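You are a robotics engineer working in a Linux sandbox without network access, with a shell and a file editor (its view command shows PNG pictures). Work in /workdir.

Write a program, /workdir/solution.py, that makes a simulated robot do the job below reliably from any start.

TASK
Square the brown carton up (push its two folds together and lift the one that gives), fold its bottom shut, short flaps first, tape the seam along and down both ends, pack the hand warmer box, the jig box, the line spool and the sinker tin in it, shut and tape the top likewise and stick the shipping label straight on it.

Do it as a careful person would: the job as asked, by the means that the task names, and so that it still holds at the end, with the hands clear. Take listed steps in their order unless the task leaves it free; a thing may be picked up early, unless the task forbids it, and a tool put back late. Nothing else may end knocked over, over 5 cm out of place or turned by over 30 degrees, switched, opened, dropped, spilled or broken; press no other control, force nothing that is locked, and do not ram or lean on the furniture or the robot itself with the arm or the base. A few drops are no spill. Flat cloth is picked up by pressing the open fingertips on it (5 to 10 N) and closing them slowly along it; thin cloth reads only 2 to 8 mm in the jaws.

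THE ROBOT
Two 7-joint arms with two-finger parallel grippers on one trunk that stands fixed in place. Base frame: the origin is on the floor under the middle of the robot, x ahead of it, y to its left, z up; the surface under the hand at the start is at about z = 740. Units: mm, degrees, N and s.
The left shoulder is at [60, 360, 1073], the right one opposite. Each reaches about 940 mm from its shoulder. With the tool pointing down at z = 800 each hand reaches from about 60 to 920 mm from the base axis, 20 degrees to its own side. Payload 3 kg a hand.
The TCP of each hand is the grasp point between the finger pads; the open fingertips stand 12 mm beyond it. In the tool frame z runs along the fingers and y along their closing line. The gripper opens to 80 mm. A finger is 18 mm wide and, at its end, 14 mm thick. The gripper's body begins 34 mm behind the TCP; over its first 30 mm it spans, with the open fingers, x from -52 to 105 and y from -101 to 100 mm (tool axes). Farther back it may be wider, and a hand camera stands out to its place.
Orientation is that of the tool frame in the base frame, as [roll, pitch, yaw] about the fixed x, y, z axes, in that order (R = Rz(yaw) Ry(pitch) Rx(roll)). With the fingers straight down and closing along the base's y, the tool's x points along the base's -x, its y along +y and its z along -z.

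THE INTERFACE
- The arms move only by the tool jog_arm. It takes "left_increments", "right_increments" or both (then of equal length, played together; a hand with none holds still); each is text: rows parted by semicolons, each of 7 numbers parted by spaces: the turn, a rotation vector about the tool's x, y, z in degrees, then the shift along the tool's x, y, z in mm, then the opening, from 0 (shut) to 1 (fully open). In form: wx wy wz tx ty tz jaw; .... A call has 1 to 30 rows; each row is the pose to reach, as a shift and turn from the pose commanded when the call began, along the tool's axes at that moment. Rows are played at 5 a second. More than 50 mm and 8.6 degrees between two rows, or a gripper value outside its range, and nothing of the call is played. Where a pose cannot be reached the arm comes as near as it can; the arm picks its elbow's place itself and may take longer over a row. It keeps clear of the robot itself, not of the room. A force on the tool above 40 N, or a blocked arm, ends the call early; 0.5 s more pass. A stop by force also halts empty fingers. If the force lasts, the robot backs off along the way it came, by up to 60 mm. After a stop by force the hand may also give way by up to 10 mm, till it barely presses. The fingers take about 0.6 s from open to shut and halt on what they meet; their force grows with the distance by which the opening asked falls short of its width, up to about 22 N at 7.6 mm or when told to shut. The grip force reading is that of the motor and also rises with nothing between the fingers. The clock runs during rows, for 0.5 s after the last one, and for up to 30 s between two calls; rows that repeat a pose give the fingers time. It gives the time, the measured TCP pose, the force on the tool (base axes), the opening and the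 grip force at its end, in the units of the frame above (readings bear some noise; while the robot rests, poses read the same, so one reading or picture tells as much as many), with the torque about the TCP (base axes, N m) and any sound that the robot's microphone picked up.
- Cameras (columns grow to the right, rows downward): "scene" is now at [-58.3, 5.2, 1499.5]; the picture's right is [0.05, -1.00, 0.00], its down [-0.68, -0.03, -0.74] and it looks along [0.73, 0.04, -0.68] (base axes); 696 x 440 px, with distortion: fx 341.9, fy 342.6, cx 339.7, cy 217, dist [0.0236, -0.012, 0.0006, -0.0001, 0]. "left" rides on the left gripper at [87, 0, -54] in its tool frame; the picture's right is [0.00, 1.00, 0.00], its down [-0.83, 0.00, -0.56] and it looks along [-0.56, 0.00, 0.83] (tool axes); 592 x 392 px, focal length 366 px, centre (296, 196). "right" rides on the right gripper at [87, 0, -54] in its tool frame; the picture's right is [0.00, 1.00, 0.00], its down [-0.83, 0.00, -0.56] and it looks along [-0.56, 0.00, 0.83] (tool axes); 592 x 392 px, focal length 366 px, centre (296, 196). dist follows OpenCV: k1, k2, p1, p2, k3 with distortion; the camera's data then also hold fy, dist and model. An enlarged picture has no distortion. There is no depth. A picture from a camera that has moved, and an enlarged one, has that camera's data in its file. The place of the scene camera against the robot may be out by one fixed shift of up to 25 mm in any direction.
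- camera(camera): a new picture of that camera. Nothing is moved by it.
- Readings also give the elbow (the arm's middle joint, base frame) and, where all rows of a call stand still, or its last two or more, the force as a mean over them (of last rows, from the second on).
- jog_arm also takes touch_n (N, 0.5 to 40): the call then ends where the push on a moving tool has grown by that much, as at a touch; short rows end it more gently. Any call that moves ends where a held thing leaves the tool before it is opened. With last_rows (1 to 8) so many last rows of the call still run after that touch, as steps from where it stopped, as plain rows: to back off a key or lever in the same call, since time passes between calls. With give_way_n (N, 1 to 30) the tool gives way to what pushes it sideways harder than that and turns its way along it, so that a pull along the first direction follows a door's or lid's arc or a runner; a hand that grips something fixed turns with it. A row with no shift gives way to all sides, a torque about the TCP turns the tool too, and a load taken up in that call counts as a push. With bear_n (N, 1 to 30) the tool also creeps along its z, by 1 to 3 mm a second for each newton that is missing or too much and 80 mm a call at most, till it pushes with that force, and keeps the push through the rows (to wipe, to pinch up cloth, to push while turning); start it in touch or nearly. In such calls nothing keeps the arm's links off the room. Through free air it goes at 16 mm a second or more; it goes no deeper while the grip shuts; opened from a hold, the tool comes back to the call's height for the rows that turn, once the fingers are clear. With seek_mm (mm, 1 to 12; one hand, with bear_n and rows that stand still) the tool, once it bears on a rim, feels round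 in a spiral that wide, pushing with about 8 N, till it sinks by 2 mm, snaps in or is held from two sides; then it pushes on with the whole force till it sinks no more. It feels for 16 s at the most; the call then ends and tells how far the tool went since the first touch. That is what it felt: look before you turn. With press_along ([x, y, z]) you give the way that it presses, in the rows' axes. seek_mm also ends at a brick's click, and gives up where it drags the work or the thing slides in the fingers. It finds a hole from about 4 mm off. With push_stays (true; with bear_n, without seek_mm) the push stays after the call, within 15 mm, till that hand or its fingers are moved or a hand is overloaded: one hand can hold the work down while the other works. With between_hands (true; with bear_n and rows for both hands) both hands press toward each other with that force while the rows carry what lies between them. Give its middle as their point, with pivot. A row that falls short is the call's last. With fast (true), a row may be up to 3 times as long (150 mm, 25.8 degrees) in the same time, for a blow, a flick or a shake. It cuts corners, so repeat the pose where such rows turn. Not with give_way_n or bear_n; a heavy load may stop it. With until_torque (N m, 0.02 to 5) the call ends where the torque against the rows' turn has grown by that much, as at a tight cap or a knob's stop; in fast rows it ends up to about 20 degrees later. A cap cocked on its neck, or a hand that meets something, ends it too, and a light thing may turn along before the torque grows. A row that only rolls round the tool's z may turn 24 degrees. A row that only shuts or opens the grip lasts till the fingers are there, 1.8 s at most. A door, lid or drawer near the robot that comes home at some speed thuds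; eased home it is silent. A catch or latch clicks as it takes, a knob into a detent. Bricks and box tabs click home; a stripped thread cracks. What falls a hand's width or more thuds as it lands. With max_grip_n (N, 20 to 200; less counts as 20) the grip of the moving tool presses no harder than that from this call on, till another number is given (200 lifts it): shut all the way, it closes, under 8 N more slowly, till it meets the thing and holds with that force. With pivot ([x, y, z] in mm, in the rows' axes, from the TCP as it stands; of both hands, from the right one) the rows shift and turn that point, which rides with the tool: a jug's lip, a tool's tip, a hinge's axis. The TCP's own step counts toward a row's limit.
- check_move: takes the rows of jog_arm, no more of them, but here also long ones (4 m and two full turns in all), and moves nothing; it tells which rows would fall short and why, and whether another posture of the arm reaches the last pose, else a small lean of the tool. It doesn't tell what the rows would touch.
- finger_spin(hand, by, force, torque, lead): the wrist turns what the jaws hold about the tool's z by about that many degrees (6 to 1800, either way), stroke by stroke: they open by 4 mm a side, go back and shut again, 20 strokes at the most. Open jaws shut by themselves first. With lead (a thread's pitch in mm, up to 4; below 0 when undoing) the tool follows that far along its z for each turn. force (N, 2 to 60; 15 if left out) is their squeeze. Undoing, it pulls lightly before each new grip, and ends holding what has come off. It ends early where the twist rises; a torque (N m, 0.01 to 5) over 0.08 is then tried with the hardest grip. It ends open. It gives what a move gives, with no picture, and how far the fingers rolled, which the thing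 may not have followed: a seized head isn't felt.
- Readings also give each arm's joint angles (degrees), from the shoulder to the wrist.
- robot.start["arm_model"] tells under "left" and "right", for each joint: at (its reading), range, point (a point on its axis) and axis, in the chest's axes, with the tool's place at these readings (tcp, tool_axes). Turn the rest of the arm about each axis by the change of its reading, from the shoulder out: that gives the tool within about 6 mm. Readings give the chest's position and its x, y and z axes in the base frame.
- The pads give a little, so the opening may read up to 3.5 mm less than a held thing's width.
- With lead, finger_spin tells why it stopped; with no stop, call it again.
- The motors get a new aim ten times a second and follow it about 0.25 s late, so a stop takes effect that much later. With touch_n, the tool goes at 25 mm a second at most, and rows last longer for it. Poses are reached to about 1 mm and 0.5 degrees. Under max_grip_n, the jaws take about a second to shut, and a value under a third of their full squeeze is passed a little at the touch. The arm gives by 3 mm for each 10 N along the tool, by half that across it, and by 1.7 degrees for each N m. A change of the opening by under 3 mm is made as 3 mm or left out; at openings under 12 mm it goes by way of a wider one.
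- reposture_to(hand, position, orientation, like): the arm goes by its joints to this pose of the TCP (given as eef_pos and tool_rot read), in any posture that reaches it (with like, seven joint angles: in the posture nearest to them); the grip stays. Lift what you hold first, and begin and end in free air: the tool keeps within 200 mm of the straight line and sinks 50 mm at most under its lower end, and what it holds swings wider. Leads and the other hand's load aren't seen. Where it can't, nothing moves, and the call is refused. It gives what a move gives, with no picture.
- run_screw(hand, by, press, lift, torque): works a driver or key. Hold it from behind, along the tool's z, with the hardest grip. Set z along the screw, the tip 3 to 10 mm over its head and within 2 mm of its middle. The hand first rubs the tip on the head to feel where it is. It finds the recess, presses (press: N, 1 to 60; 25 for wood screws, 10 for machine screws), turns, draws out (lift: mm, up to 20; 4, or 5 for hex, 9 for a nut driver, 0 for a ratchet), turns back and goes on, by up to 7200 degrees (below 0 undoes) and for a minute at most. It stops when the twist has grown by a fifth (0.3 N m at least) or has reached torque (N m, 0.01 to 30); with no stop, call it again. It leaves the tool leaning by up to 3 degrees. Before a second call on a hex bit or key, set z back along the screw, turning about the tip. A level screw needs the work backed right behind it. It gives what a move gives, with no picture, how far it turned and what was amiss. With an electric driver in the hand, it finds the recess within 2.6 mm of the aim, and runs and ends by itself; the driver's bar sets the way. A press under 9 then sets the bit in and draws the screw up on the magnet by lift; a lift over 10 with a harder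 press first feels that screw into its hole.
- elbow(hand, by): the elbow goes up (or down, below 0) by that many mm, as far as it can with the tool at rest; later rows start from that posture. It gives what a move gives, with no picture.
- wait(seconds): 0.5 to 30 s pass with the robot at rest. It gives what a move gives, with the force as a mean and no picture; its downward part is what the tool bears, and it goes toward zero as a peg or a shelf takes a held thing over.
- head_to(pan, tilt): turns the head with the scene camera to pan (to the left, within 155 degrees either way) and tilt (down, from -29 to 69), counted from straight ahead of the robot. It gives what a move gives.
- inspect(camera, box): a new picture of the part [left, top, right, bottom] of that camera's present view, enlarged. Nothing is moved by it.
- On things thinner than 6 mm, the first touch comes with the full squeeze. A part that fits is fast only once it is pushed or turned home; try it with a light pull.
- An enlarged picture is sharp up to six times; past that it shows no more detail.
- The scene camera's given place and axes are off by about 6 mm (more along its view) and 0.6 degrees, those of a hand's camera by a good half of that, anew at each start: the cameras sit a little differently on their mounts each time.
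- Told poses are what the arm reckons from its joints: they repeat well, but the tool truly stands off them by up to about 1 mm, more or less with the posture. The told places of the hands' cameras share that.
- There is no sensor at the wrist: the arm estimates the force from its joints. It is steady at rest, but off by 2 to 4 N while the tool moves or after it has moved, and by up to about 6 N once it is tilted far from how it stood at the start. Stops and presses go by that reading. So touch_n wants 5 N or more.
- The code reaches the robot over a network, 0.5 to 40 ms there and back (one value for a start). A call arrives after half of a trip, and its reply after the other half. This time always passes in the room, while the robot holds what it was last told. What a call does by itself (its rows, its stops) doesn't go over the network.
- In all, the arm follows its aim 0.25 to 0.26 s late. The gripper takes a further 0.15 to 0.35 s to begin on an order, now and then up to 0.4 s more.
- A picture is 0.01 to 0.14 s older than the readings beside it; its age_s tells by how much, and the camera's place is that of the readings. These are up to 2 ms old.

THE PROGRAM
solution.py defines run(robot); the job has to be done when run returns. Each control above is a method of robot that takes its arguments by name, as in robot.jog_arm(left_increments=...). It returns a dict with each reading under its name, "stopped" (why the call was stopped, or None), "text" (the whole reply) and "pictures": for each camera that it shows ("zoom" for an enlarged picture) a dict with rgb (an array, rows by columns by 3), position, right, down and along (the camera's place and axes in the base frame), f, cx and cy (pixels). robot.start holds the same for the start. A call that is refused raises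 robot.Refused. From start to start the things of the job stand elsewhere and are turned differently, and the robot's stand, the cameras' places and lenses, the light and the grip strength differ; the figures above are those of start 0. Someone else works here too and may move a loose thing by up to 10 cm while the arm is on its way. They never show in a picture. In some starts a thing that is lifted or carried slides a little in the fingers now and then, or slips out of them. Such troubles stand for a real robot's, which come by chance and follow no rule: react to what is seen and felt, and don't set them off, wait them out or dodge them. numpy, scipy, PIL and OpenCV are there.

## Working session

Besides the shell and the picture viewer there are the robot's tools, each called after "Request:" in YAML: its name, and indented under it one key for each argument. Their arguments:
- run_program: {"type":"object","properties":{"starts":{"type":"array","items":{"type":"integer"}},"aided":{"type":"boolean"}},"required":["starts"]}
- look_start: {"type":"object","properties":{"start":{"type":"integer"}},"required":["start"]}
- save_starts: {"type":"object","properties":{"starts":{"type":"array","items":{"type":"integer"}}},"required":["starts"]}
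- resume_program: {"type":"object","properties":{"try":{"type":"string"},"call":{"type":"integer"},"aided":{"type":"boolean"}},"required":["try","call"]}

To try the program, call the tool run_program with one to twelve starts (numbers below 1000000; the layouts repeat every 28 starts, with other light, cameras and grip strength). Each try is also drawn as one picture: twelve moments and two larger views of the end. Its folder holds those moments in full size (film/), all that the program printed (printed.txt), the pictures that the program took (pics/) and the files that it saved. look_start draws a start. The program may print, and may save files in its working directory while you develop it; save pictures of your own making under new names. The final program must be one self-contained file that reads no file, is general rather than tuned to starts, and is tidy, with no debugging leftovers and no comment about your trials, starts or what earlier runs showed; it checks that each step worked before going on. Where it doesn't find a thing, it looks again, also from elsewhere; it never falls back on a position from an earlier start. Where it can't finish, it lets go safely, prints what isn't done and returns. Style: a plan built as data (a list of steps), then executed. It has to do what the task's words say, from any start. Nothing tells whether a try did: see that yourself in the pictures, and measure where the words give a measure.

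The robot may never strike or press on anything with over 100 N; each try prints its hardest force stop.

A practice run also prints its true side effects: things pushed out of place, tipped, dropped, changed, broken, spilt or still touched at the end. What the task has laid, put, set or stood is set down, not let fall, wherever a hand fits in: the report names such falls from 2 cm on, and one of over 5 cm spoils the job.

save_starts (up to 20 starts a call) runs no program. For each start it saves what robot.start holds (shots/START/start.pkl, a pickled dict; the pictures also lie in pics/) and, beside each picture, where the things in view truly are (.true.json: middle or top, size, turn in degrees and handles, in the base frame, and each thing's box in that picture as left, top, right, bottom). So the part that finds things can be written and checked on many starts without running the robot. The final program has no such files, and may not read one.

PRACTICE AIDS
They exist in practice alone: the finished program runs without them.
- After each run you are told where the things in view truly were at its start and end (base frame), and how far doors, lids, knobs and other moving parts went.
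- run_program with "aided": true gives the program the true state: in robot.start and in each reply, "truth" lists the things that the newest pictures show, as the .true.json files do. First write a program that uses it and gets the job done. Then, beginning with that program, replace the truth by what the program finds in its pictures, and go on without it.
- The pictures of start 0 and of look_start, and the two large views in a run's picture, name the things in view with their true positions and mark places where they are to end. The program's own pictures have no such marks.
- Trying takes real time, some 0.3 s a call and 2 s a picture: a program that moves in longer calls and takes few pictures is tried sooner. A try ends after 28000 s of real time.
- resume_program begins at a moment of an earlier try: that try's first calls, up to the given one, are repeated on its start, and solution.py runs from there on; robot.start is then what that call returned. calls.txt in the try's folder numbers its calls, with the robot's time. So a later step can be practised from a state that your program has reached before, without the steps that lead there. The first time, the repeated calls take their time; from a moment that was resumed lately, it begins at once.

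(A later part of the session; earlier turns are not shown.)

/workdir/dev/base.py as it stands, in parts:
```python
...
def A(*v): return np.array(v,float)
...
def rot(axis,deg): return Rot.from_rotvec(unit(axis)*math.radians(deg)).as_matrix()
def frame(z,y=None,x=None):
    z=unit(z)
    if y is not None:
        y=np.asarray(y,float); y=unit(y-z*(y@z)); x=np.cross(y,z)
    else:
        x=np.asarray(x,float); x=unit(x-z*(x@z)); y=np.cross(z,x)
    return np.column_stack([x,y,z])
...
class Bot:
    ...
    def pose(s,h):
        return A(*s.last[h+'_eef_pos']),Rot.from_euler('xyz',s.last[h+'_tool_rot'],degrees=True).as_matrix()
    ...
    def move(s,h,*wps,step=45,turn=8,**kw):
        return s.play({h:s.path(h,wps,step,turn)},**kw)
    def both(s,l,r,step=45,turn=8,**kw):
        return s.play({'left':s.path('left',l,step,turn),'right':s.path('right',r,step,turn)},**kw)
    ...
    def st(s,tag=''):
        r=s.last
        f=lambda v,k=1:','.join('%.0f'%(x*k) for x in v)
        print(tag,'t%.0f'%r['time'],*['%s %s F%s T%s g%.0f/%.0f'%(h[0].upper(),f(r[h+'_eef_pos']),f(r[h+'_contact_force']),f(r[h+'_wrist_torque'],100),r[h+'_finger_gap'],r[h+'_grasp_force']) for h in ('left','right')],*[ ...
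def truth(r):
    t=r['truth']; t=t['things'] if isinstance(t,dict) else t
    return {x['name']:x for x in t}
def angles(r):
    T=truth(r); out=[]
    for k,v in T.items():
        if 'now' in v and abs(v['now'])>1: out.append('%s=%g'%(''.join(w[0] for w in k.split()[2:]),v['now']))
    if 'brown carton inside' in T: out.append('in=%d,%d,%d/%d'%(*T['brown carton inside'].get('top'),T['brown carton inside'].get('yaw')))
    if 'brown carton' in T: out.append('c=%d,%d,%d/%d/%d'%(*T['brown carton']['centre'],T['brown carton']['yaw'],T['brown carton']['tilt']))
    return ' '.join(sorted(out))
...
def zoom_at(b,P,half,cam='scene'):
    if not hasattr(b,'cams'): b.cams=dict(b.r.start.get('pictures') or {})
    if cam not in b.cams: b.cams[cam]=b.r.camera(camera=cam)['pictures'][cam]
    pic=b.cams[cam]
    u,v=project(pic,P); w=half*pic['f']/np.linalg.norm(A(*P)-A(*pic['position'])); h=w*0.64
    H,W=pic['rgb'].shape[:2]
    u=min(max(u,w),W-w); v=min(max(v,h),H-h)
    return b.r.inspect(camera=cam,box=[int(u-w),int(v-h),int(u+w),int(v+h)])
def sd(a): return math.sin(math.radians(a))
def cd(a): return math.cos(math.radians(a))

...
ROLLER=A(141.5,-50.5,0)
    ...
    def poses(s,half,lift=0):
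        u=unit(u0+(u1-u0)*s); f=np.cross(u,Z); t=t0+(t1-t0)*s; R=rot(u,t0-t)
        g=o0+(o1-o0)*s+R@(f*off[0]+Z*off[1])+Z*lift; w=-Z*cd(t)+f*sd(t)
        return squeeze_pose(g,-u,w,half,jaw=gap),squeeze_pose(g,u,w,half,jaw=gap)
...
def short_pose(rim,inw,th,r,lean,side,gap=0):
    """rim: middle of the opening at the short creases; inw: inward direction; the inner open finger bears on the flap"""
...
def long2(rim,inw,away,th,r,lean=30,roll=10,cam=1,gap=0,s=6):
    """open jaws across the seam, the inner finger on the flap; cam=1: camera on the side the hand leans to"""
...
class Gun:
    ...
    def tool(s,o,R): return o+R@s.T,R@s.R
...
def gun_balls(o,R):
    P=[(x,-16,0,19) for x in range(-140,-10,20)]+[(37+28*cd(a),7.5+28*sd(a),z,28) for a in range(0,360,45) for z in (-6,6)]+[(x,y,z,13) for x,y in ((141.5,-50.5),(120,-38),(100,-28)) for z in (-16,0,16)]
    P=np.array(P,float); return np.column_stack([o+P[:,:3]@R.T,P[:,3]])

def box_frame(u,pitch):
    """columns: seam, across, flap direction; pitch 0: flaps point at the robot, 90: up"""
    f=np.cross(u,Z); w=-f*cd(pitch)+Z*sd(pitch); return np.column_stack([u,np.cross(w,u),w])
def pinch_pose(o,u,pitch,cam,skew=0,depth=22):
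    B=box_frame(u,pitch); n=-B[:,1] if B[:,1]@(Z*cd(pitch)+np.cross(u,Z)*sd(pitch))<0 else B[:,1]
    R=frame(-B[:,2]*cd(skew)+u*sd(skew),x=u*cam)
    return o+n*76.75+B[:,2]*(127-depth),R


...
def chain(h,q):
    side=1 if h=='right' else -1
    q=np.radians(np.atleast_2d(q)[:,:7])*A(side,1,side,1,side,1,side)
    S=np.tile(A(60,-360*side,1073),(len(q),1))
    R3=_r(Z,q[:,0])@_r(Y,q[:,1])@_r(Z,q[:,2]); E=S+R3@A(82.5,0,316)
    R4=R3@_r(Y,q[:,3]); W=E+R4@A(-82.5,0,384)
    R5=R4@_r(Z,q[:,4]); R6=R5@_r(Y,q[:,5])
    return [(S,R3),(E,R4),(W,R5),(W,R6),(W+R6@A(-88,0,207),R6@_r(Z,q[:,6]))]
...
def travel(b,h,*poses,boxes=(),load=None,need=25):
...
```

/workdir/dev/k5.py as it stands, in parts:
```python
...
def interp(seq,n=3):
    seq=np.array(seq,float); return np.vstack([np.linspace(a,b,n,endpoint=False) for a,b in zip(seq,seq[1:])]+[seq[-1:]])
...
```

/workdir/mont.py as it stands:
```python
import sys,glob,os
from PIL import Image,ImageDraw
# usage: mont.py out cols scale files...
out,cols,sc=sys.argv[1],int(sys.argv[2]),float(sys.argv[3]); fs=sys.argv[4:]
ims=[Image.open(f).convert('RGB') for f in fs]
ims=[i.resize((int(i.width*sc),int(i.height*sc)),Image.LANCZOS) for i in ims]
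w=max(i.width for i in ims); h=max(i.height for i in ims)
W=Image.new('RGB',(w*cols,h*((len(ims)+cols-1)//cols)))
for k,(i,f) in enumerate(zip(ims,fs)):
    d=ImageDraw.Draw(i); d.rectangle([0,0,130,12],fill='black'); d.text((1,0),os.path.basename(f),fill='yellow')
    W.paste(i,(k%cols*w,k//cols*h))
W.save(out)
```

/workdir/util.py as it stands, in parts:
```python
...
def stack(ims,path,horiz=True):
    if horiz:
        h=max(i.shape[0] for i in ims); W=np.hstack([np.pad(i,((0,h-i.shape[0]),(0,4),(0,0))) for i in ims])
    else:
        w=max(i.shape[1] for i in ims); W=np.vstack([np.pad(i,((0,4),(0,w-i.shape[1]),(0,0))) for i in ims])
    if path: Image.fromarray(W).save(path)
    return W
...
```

```bash
cd /workdir; cat > dev/job.py <<'EOF'

G=Gun(32,(-48,-16,8)); GUNLOAD=gun_balls(-G.R.T@G.T,G.R.T)
FEEDER=(A(876,85,778),rot(Z,-100),A(60,60,38))
def cbox(W,a,z): return (A(W[0],W[1],(740+z)/2),rot(Z,a),A(104,79,(z-740)/2))
def find(b,P):
    T=truth(zoom_at(b,P,200)); c=T['brown carton']; a=(c['yaw']+180)%180; f=np.cross(rot(Z,a)@X,Z)
    o=A(*c['centre'])[:2]; k=np.sign((A(*P)[:2]-o)@f[:2]); return o+f[:2]*76.75*k,a
def stand(b,o0,a0,W,a1,zc):
    o1=A(*W,zc)
    def at(s,up):
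        u=rot(Z,a0+(a1-a0)*s)@X; o=o0+(o1-o0)*s+Z*up
        p,R=pinch_pose(o,u,90*s,-1,-20,16); k=p-box_frame(u,90*s)[:,2]*60; Q=rot(u,3*s)
        return k+Q@(p-k),Q@R
    p,R=at(0,0); f=np.cross(rot(Z,a0)@X,Z)
    b.move('right',(None,None,0.5))
    travel(b,'right',(p-f*70+Z*50,R),(p-f*50,R),*[at(s,40) for s in np.linspace(0,1,12)],boxes=[FEEDER,(o0,rot(Z,a0),A(104,127,79))])
    b.move('right',(p-f*50,),(p,),step=15); b.move('right',(None,None,0),(None,),(None,))
    b.move('right',at(0,40),step=8)
    b.move('right',*[at(s,40+30*math.sin(math.pi*s)) for s in np.linspace(0,1,16)])
    b.move('right',at(1,12),step=10); b.move('right',at(1,-1),step=3); b.st('down')
    b.move('right',(None,None,0.4),(None,),(None,)); b.move('right',(b.cmd['right'][0]+Z*70,))
def shorts(b,W,a,z0):
    rim=A(*W,z0-6); u=rot(Z,a)@X
    def at(th,gap=0,up=0):
        r=np.interp(th,[0,90,145],[44,42,42]); lean=np.interp(th,[0,60,100,145],[20,25,22,6])
        return [short_pose(rim+Z*up,-u,th,r,lean,-1,gap),short_pose(rim+Z*up,u,th,r,lean,1,gap)]
    def go(*ps,**kw): b.both([p[0] for p in ps],[p[1] for p in ps],**kw)
    b.both([(None,None,1)],[(None,None,1)])
    for i,h in ((1,'right'),(0,'left')): travel(b,h,at(0,25,60)[i],*[at(t)[i] for t in (0,45,90,145)],boxes=[FEEDER,cbox(W,a,z0+76)])
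    go(at(0,15)); go(*[at(t) for t in np.linspace(-8,150,26)]); b.r.wait(seconds=20)
    go(*[at(t) for t in np.linspace(150,75,8)[1:]],at(75,20,70))
def longs(b,W,a,z0):
    rim=A(*W,z0-6); u=rot(Z,a)@X; f=np.cross(u,Z)
    def at(th,gap=0,up=0):
        r=np.interp(th,[0,90],[56,50])
        return [long2(rim+Z*up,-f,u,th,r,30,10,1,gap,s=2),long2(rim+Z*up,f,-u,th,r,30,10,1,gap,s=2)]
    def go(*ps,**kw): b.both([p[0] for p in ps],[p[1] for p in ps],**kw)
    b.both([(b.cmd['left'][0]+u*80+Z*40,None,1)],[(b.cmd['right'][0]-u*80+Z*40,None,1)])
    for i,h in enumerate(('left','right')): travel(b,h,at(0,25,60)[i],*[at(t)[i] for t in (0,30,60,90)],boxes=[FEEDER,cbox(W,a,z0+76)])
    go(at(0,15)); go(*[at(t) for t in np.linspace(-8,94,24)]); b.r.wait(seconds=25); b.st('long')
    go(*[at(t) for t in np.linspace(94,45,6)],at(45,20,60))
    b.both([(b.cmd['left'][0]+u*100+Z*50,)],[(b.cmd['right'][0]-u*150+Z*50,)])
def hold(top,t,s,lean,sidelean,yaw,off=0):
    f=np.cross(t,Z); z=-Z*cd(lean)-t*sd(lean); z=z*cd(sidelean)-f*sd(sidelean)
    R=frame(z,x=rot(Z,yaw)@t); low=min((R@A(x,y,0))[2] for x in (-9,9) for y in (-12,12))
    return top+t*s+f*off-R@A(0,0,12)-Z*low,R
def up(pose,d): return (pose[0]+Z*d,pose[1])
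def take_gun(b,g,yaw,boxes):
    p,R=G.tool(A(*g,769),rot(Z,yaw))
    b.move('right',(None,None,0.6)); travel(b,'right',(p+Z*100,R),(p,R),(p+Z*100,R),(p+Z*250,R),boxes=boxes)
    b.move('right',(p+Z*20,),step=20); b.move('right',(p,),step=5)
    b.move('right',(None,None,0),(None,),(None,),(None,),(None,))
    b.move('right',(p+Z*60,),step=15); b.move('right',(p+Z*250,))
def leave_gun(b,g,yaw,boxes):
    p,R=G.tool(A(*g,769),rot(Z,yaw))
    travel(b,'right',(p+Z*200,R),(p+Z*100,R),(p,R),boxes=boxes,load=GUNLOAD)
    b.move('right',(p+Z*20,),step=25); b.move('right',(p,),step=4); b.move('right',(None,None,0.6),(None,),(None,)); b.move('right',(p+Z*200,))
def tape(b,W,a,z0):
    top=A(*W,z0); t=rot(Z,a)@X; f=np.cross(t,Z); boxes=[FEEDER,cbox(W,a,z0+45)]
    h1=hold(top,t,60,8,0,0); h2=hold(top,t,65,30,34,-90,57)
    b.move('left',(None,None,0.6)); travel(b,'left',up(h1,85),h1,up(h1,30),up(h2,30),h2,boxes=boxes)
    b.move('left',up(h1,10),step=15); b.move('left',up(h1,-6),step=4); b.st('hold')
    def at(s,z,ps,n=(0,0),F=0):
        p,R=G.at(top+t*s+Z*z,ps,t); force=(t*n[0]+Z*n[1])*F; arm=top+t*s+Z*z-p
        return p+force*0.22+np.cross(np.cross(arm,force),arm)*2.97e-5,R
    def show(tag,pic=False):
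        p,R=b.pose('right'); Rg=R@G.R.T; ro=p-Rg@G.T+Rg@ROLLER-top; F=A(*b.last['right_contact_force']); FL=A(*b.last['left_contact_force'])
        snd=[l[7:] for l in b.last['text'].split('\n') if 'hear' in l]
        print(tag,'ro %.1f %.1f F %.1f %.1f L %.0f %.0f'%(ro@t,ro[2],F@t,F[2],FL@t,FL[2]),*snd,*((angles(zoom_at(b,top,170)),np.round(b.last['right_joint angles'])) if pic else ())); return ro@t
    P0,P1=-5,-62
    seq=[(-180,40,P0),(-130,-45,P0),(-115,-45,P0),(-115,0,P0),(-100,12,P0),(-50,12,P0),(0,12,-20),(40,12,-35),(70,12,-48),(100,12,P1),(115,0,P1),(115,-50,P1),(115,-50,-35)]
    travel(b,'right',*[at(*s) for s in seq],boxes=boxes,load=GUNLOAD)
    b.move('right',at(-135,-45,P0),step=20); b.move('right',at(-115.5,-45,P0,(1,0),6),step=4); s0=show('wall',True)
    top=top+t*(s0+115.5)
    b.move('right',*[at(-115.5,z,P0,(1,0),5) for z in np.linspace(-45,-4,8)]); show('up')
    b.move('right',*[at(-103.5-12*cd(k),12*sd(k),P0,(cd(k),-sd(k)),3) for k in np.linspace(0,90,7)]); show('corner')
    b.move('right',*[at(s,12,P0,(0,-1),8) for s in np.linspace(-98,-50,8)]); show('top')
    b.move('left',up(h1,25),step=10); b.move('left',(*up(h2,25),0)); b.move('left',up(h2,8),step=8); b.move('left',up(h2,-6),step=3); show('moved',True)
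    b.move('right',*[at(s,12,np.interp(s,[-50,100],[P0,P1]),(0,-1),7) for s in np.linspace(-50,100,22)]); show('end')
    b.move('right',*[at(103.5+12*sd(k),12*cd(k),P1,(-sd(k),-cd(k)),4) for k in np.linspace(0,90,7)]); show('corner')
    b.move('right',*[at(115.5,z,P1,(-1,0),5) for z in np.linspace(-5,-48,8)]); show('down',True)
    for ps in (-50,-42,-36,-30):
        b.move('right',at(115.5,-48,ps,(-1,0),4),turn=2); show(ps)
    b.move('right',at(150,-48,-45),step=5); show('off',True)
    b.move('right',at(170,60,-45),step=15); show('away')
    b.move('left',up(h2,40),(h2[0]+Z*80+f*60+t*60,))
EOF
cat > dev/f1.py <<'EOF'
def run(robot):
    b=Bot(robot); W=A(640,-90)
    b.both([(A(500,330,1100),)],[(b.cmd['right'][0]+A(-60,-60,80),None,0.5)])
    stand(b,A(691,-129,818.5),83,W,128,866)
    W,a=find(b,A(*W,866)); print(W,a)
    shorts(b,W,a,919); longs(b,W,a,919)
    W,a=find(b,A(*W,866)); print(W,a)
    take_gun(b,(749,-461),6,[FEEDER,cbox(W,a,965)])
    tape(b,W,a,919)
EOF
cat dev/base.py dev/job.py dev/f1.py > solution.py
```

```text
(no output)
```

Request:
resume_program:
  try: "019_start6"
  call: 20
  aided: true

```text
start 6: the program ran to its end; ended at 218 s after 74 calls; force stops 0; side effects: parcel gun is still touched; picture: runs/042_start6/film.png
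truly, at the start (base frame, mm): hand warmer box middle [706.0, 147.0, 757.0], turned -56.0 degrees; brown carton inside top [655.0, -125.0, 818.0], turned -90.0 degrees; jig box middle [605.0, 282.0, 753.0], turned 141.0 degrees; line spool middle [577.0, 178.0, 752.0], turned -171.0 degrees; sinker tin middle [710.0, 272.0, 754.0], turned -8.0 degrees; shipping label middle [851.0, 89.0, 815.0], turned -100.0 degrees; brown carton back bottom flap middle [611.0, -275.0, 751.0], turned to 0.0 degrees (shut 90.0, open 0.0); brown carton front bottom flap middle [611.0, -125.0, 742.0], turned to 0.0 degrees (shut 90.0, open 0.0); brown carton left bottom flap middle [615.0, -100.0, 748.0], turned to 0.0 degrees (shut 90.0, open 0.0); brown carton back wall middle [700.0, -275.0, 751.0], turned to 178.0 degrees (shut 90.0, open 0.0); brown carton left wall middle [700.0, -100.0, 748.0], turned to 2.0 degrees (shut 90.0, open 0.0); brown carton back top flap middle [789.0, -275.0, 751.0], turned to 0.0 degrees (shut 90.0, open 0.0); brown carton left top flap middle [785.0, -100.0, 748.0], turned to 0.0 degrees (shut 90.0, open 0.0); brown carton front top flap middle [789.0, -125.0, 742.0], turned to 0.0 degrees (shut 90.0, open 0.0); blue tape gun middle [749.0, -461.0, 769.0], turned 6.0 degrees
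truly, at the end (base frame, mm): brown carton middle [584.0, -134.0, 866.0], turned -47.0 degrees; brown carton inside top [640.0, -82.0, 911.0], turned -47.0 degrees; jig box middle [605.0, 282.0, 753.0], turned 141.0 degrees; shipping label middle [851.0, 90.0, 815.0], turned -101.0 degrees; blue tape gun middle [489.0, 93.0, 1091.0], turned -50.0 degrees; brown carton left bottom flap middle [598.0, -37.0, 913.0], turned to 90.0 degrees (shut 90.0, open 0.0); brown carton back bottom flap middle [671.0, -59.0, 917.0], turned to 90.3 degrees (shut 90.0, open 0.0); brown carton left wall middle [573.0, -8.0, 866.0], turned to 88.4 degrees (shut 90.0, open 0.0); brown carton back wall middle [699.0, -33.0, 866.0], turned to 91.6 degrees (shut 90.0, open 0.0); brown carton front bottom flap middle [612.0, -108.0, 917.0], turned to 90.3 degrees (shut 90.0, open 0.0); brown carton right bottom flap middle [685.0, -130.0, 913.0], turned to 90.0 degrees (shut 90.0, open 0.0); brown carton left top flap middle [573.0, -9.0, 782.0], turned to 1.0 degrees (shut 90.0, open 0.0); brown carton back top flap middle [699.0, -33.0, 778.0], turned to 0.6 degrees (shut 90.0, open 0.0); brown carton right wall middle [710.0, -159.0, 866.0], turned to 88.4 degrees (shut 90.0, open 0.0); label feeder middle [876.0, 85.0, 777.0], turned -101.0 degrees; brown carton front top flap middle [584.0, -134.0, 778.0], turned to 0.8 degrees (shut 90.0, open 0.0)
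truly, parts that move: brown carton back bottom flap turns from 90 (shut) to 0 (open) degrees: 0 at the start, -2.9 to 90.3 on the way, 90.3 at the end; brown carton front bottom flap turns from 90 (shut) to 0 (open) degrees: 0 at the start, 0 to 90.3 on the way, 90.3 at the end; brown carton left bottom flap turns from 90 (shut) to 0 (open) degrees: 0 at the start, 0 to 143.7 on the way, 90 at the end; brown carton back wall turns from 90 (shut) to 0 (open) degrees: 178 at the start, 87.8 to 178 on the way, 91.6 at the end; brown carton left wall turns from 90 (shut) to 0 (open) degrees: 2 at the start, 2 to 92.2 on the way, 88.4 at the end; brown carton back top flap turns from 90 (shut) to 0 (open) degrees: 0 at the start, -1.2 to 1.2 on the way, 0.6 at the end; brown carton left top flap turns from 90 (shut) to 0 (open) degrees: 0 at the start, 0 to 1.2 on the way, 1 at the end; brown carton front top flap turns from 90 (shut) to 0 (open) degrees: 0 at the start, 0 to 1.1 on the way, 0.8 at the end
travel r 35 gap -23/-26 0 [  46.   18.    6.  139. -101.   87.   67.]
down t66 L 500,330,1100 F0,3,-1 T-34,-12,7 g60/0 R 703,-41,978 F1,2,3 T-7,-3,-12 g3/41
[635.47982534 -82.74798177] 128.0
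travel r 44 gap 34/25 1 [ -9.  40.  22.  71.   3.  80. -29.]
travel l 40 gap -51/-54 0 [-55. -22.  86. 134.  49.  38.  35.]
travel l 52 gap -35/-38 0 [ 24.  33.  -1.  85.  33.  45. -47.]
travel r 45 gap -6/-9 0 [ -66.  -15.   73.  129.   47.   73. -147.]
long t123 L 683,-35,928 F1,5,2 T-32,-22,15 g80/0 R 589,-130,926 F-2,-1,6 T4,6,5 g79/0
[635.79391101 -82.66605096] 130.0
travel r 27 gap 119/25 0 [ -65.   45.   49.  116.  -76.   13. -147.]
travel l -40 gap -65/-68 0 [-90. -38. 114. 100.  43.  61. -39.]
hold t172 L 597,-36,932 F0,1,12 T-5,8,16 g47/0 R 703,-482,1027 F1,2,-6 T-5,30,-17 g22/41
travel r 14 gap 63/25 0 [-65.  55.  85. 110. -64.  16.   1.]
wall ro -115.3 -42.7 F -3.9 -5.7 L 2 12 rip bbf=90.3 bw=91.6 c=577,-132,866/-50/90 fbf=90.3 in=636,-82,911/-50 lbf=90 ltf=1.1 lw=88.4 rbf=90 rw=88.4 [-49.  34.  57. 115. -83.  -9.  35.]
up ro -114.9 -3.1 F -2.3 -3.8 L 2 12 rip
corner ro -104.5 11.3 F 1.2 -5.0 L 1 11
top ro -50.4 11.6 F 1.4 2.7 L 1 11 rip
moved ro -49.6 11.7 F 1.1 2.5 L 4 8 bbf=90.3 btf=1.1 bw=91.6 c=577,-131,866/-50/90 fbf=90.3 in=636,-82,911/-50 lbf=90 ltf=1.1 lw=88.4 rbf=90 [-59.  29.  74. 122. -75.  -4.  33.]
end ro 105.6 6.9 F 5.4 -0.6 L -1 7 rip, rip, rip, rip
corner ro 112.5 2.4 F 0.6 -5.0 L 0 7
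down ro 114.7 -45.9 F 4.1 -4.5 L 1 8 rip bbf=90.3 btf=1.1 bw=91.6 c=578,-132,866/-50/90 fbf=90.3 in=636,-82,911/-50 lbf=90 lw=88.4 rbf=90 [128.  69. -66. 125.  78. -17. -60.]
-50 ro 113.0 -46.3 F 3.8 -5.9 L -0 8 rip
-42 ro 113.3 -46.6 F 4.3 -5.3 L 0 8 snap
-36 ro 115.2 -46.4 F 5.1 -2.5 L 0 8
-30 ro 116.8 -47.0 F 7.0 -3.1 L -1 8
off ro 150.6 -48.3 F 2.7 -5.6 L -0 9 bbf=90.3 bw=91.6 c=584,-134,867/-48/90 fbf=90.3 in=640,-82,911/-48 lbf=90 lw=88.4 rbf=90 [123.  45. -62. 129.  65. -23. -52.]
SHORT right [ 450.  127. 1137.] [ 452.  124. 1113.] 0.2 [138.9, 61.7, -85.1, 127.9, 70.6, 1.4, -50.8] 
away ro 166.1 35.3 F 0.8 -4.7 L -0 10
```

```bash
cd /workdir; cat >> dev/base.py <<'EOF'

def follow(h,q,poses,step=12,turn=3,damp=1e-3,wt=None):
    """joint tracks of the least motion from the postures q through the poses"""
    q=np.array(np.atleast_2d(q)[:,:7],float); side=1 if h=='right' else -1; sg=A(side,1,side,1,side,1,side); out=[]; miss=np.zeros(len(q))
    p0,R0=poses[0][:2]
    for pose in poses:
        p1,R1=pose[:2]; rv=Rot.from_matrix(R1@R0.T).as_rotvec(); n=int(max(np.linalg.norm(p1-p0)/step,math.degrees(np.linalg.norm(rv))/turn))+1
        for k in list(range(1,n+1))+[n]:
            p,R=p0+(p1-p0)*k/n,Rot.from_rotvec(rv*k/n).as_matrix()@R0
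            (S,R3),(E,R4),(W,R5),(_,R6),(T,RT)=chain(h,q); a=np.radians(q[:,0])*side
            axes=np.stack([np.tile(Z,(len(q),1)),np.column_stack([-np.sin(a),np.cos(a),0*a]),R3[:,:,2],R4[:,:,1],R4[:,:,2],R5[:,:,1],R6[:,:,2]],1)*sg[:,None]
            J=np.concatenate([np.cross(axes,T[:,None]-np.stack([S,S,S,E,W,W,T],1))/300,axes],2)
            e=np.concatenate([(p-T)/300,Rot.from_matrix(R@RT.transpose(0,2,1)).as_rotvec()],1)
            Jw=J if wt is None else J*wt[:,None]
            q=q+np.degrees((Jw@np.linalg.solve(J.transpose(0,2,1)@Jw+damp*np.eye(6),e[...,None]))[...,0])
        miss=np.maximum(miss,np.abs(e).max(1)*300); out.append(q); p0,R0=p1,R1
    return np.stack(out,1),miss
EOF
cat > dev/k12.py <<'EOF'
exec(open('/workdir/dev/base.py').read()); exec(open('/workdir/dev/job.py').read())
np.set_printoptions(suppress=True,linewidth=200)
top=A(635.8,-82.7,919); t=rot(Z,130)@X; at=lambda s,z,ps:G.at(top+t*s+Z*z,ps,t)
seq=[(-180,40,-5),(-135,-45,-5),(-115,-45,-5),(-115,0,-5),(-100,12,-5),(-50,12,-5),(25,12,-33),(100,12,-62),(115,0,-62),(115,-48,-62)]
q,m=follow('right',[-65,55,85,110,-64,16,1],[at(*s) for s in seq]); print(q[0].round(),m)
print('seen: wall -49 34 57 115 -83 -9 35 | s=-50: -59 29 74 122 -75 -4 33')
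top=A(637,-112.5,919); t=rot(Z,114.5)@X
seq=[(-170,40,5),(-130,-45,5),(-113,-45,5),(-113,0,5),(-100,12,5),(-47,12,5),(2,12,-5),(40,12,-15),(68,12,-25),(98,10,-35),(115,0,-45),(115,-50,-55),(115,-50,-30),(150,-50,-30),(170,80,-30)]
q,m=follow('right',[-80,59,91,118,-82,20,29],[at(*s) for s in seq]); print(q[0].round()[[1,3,5,9,10,11,13,14]],m)
print('''seen:
-73 54 79 119 -106 10 54
-76 50 85 121 -98 13 51
-74 48 89 124 -103 15 62
-35 20 86 124 -106 52 73
-16 24 74 121 -108 64 70
0 34 63 119 -117 78 68
-22 27 76 123 -111 56 81
-35 21 93 116 -95 55 66''')
EOF
python dev/k12.py; python mont.py /tmp/m.png 2 0.8 $(ls runs/042_start6/pics/*zoom.png | tail -4); tail -8 runs/042_start6/log.txt | cut -c1-330 | sed 's/L 6[^R]*R/R/' | grep -i "reach"
```

```text
[[ -65.   55.   85.  110.  -64.   16.    1.]
 [ -56.   44.   67.  115.  -78.   -2.   22.]
 [ -53.   38.   62.  115.  -82.   -6.   31.]
 [ -62.   43.   76.  117.  -73.    3.   18.]
 [ -63.   41.   78.  118.  -72.    4.   20.]
 [ -60.   30.   74.  121.  -76.   -3.   34.]
 [  22.    7.   27.  133.   53.  -34.  -75.]
 [  45.   33.   27.  117.   64.  -71. -103.]
 [  46.   35.   27.  115.   64.  -72. -103.]
 [  47.   41.   25.  114.   60.  -75.  -98.]] [0.69041237]
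seen: wall -49 34 57 115 -83 -9 35 | s=-50: -59 29 74 122 -75 -4 33
[[ -74.   58.   81.  120. -106.   13.   52.]
 [ -76.   54.   86.  121.  -98.   15.   49.]
 [ -74.   51.   91.  124. -104.   18.   61.]
 [ -36.   22.   88.  124. -107.   53.   72.]
 [ -16.   25.   75.  121. -109.   66.   69.]
 [   0.   35.   63.  119. -117.   79.   68.]
 [ -22.   28.   77.  123. -112.   57.   81.]
 [ -35.   22.   94.  116.  -95.   55.   66.]] [0.32302864]
seen:
-73 54 79 119 -106 10 54
-76 50 85 121 -98 13 51
-74 48 89 124 -103 15 62
-35 20 86 124 -106 52 73
-16 24 74 121 -108 64 70
0 34 63 119 -117 78 68
-22 27 76 123 -111 56 81
-35 21 93 116 -95 55 66
73 jog_arm {'right_increments': 8} | R 452,124,1113 F2,2,-5 T8,20,-31 g22/41 | right hand out of reach, approached as far as the arm can: row 7 (row 7: the arm would meet the other arm; short by 11.0 mm and 0.0 degrees)
```

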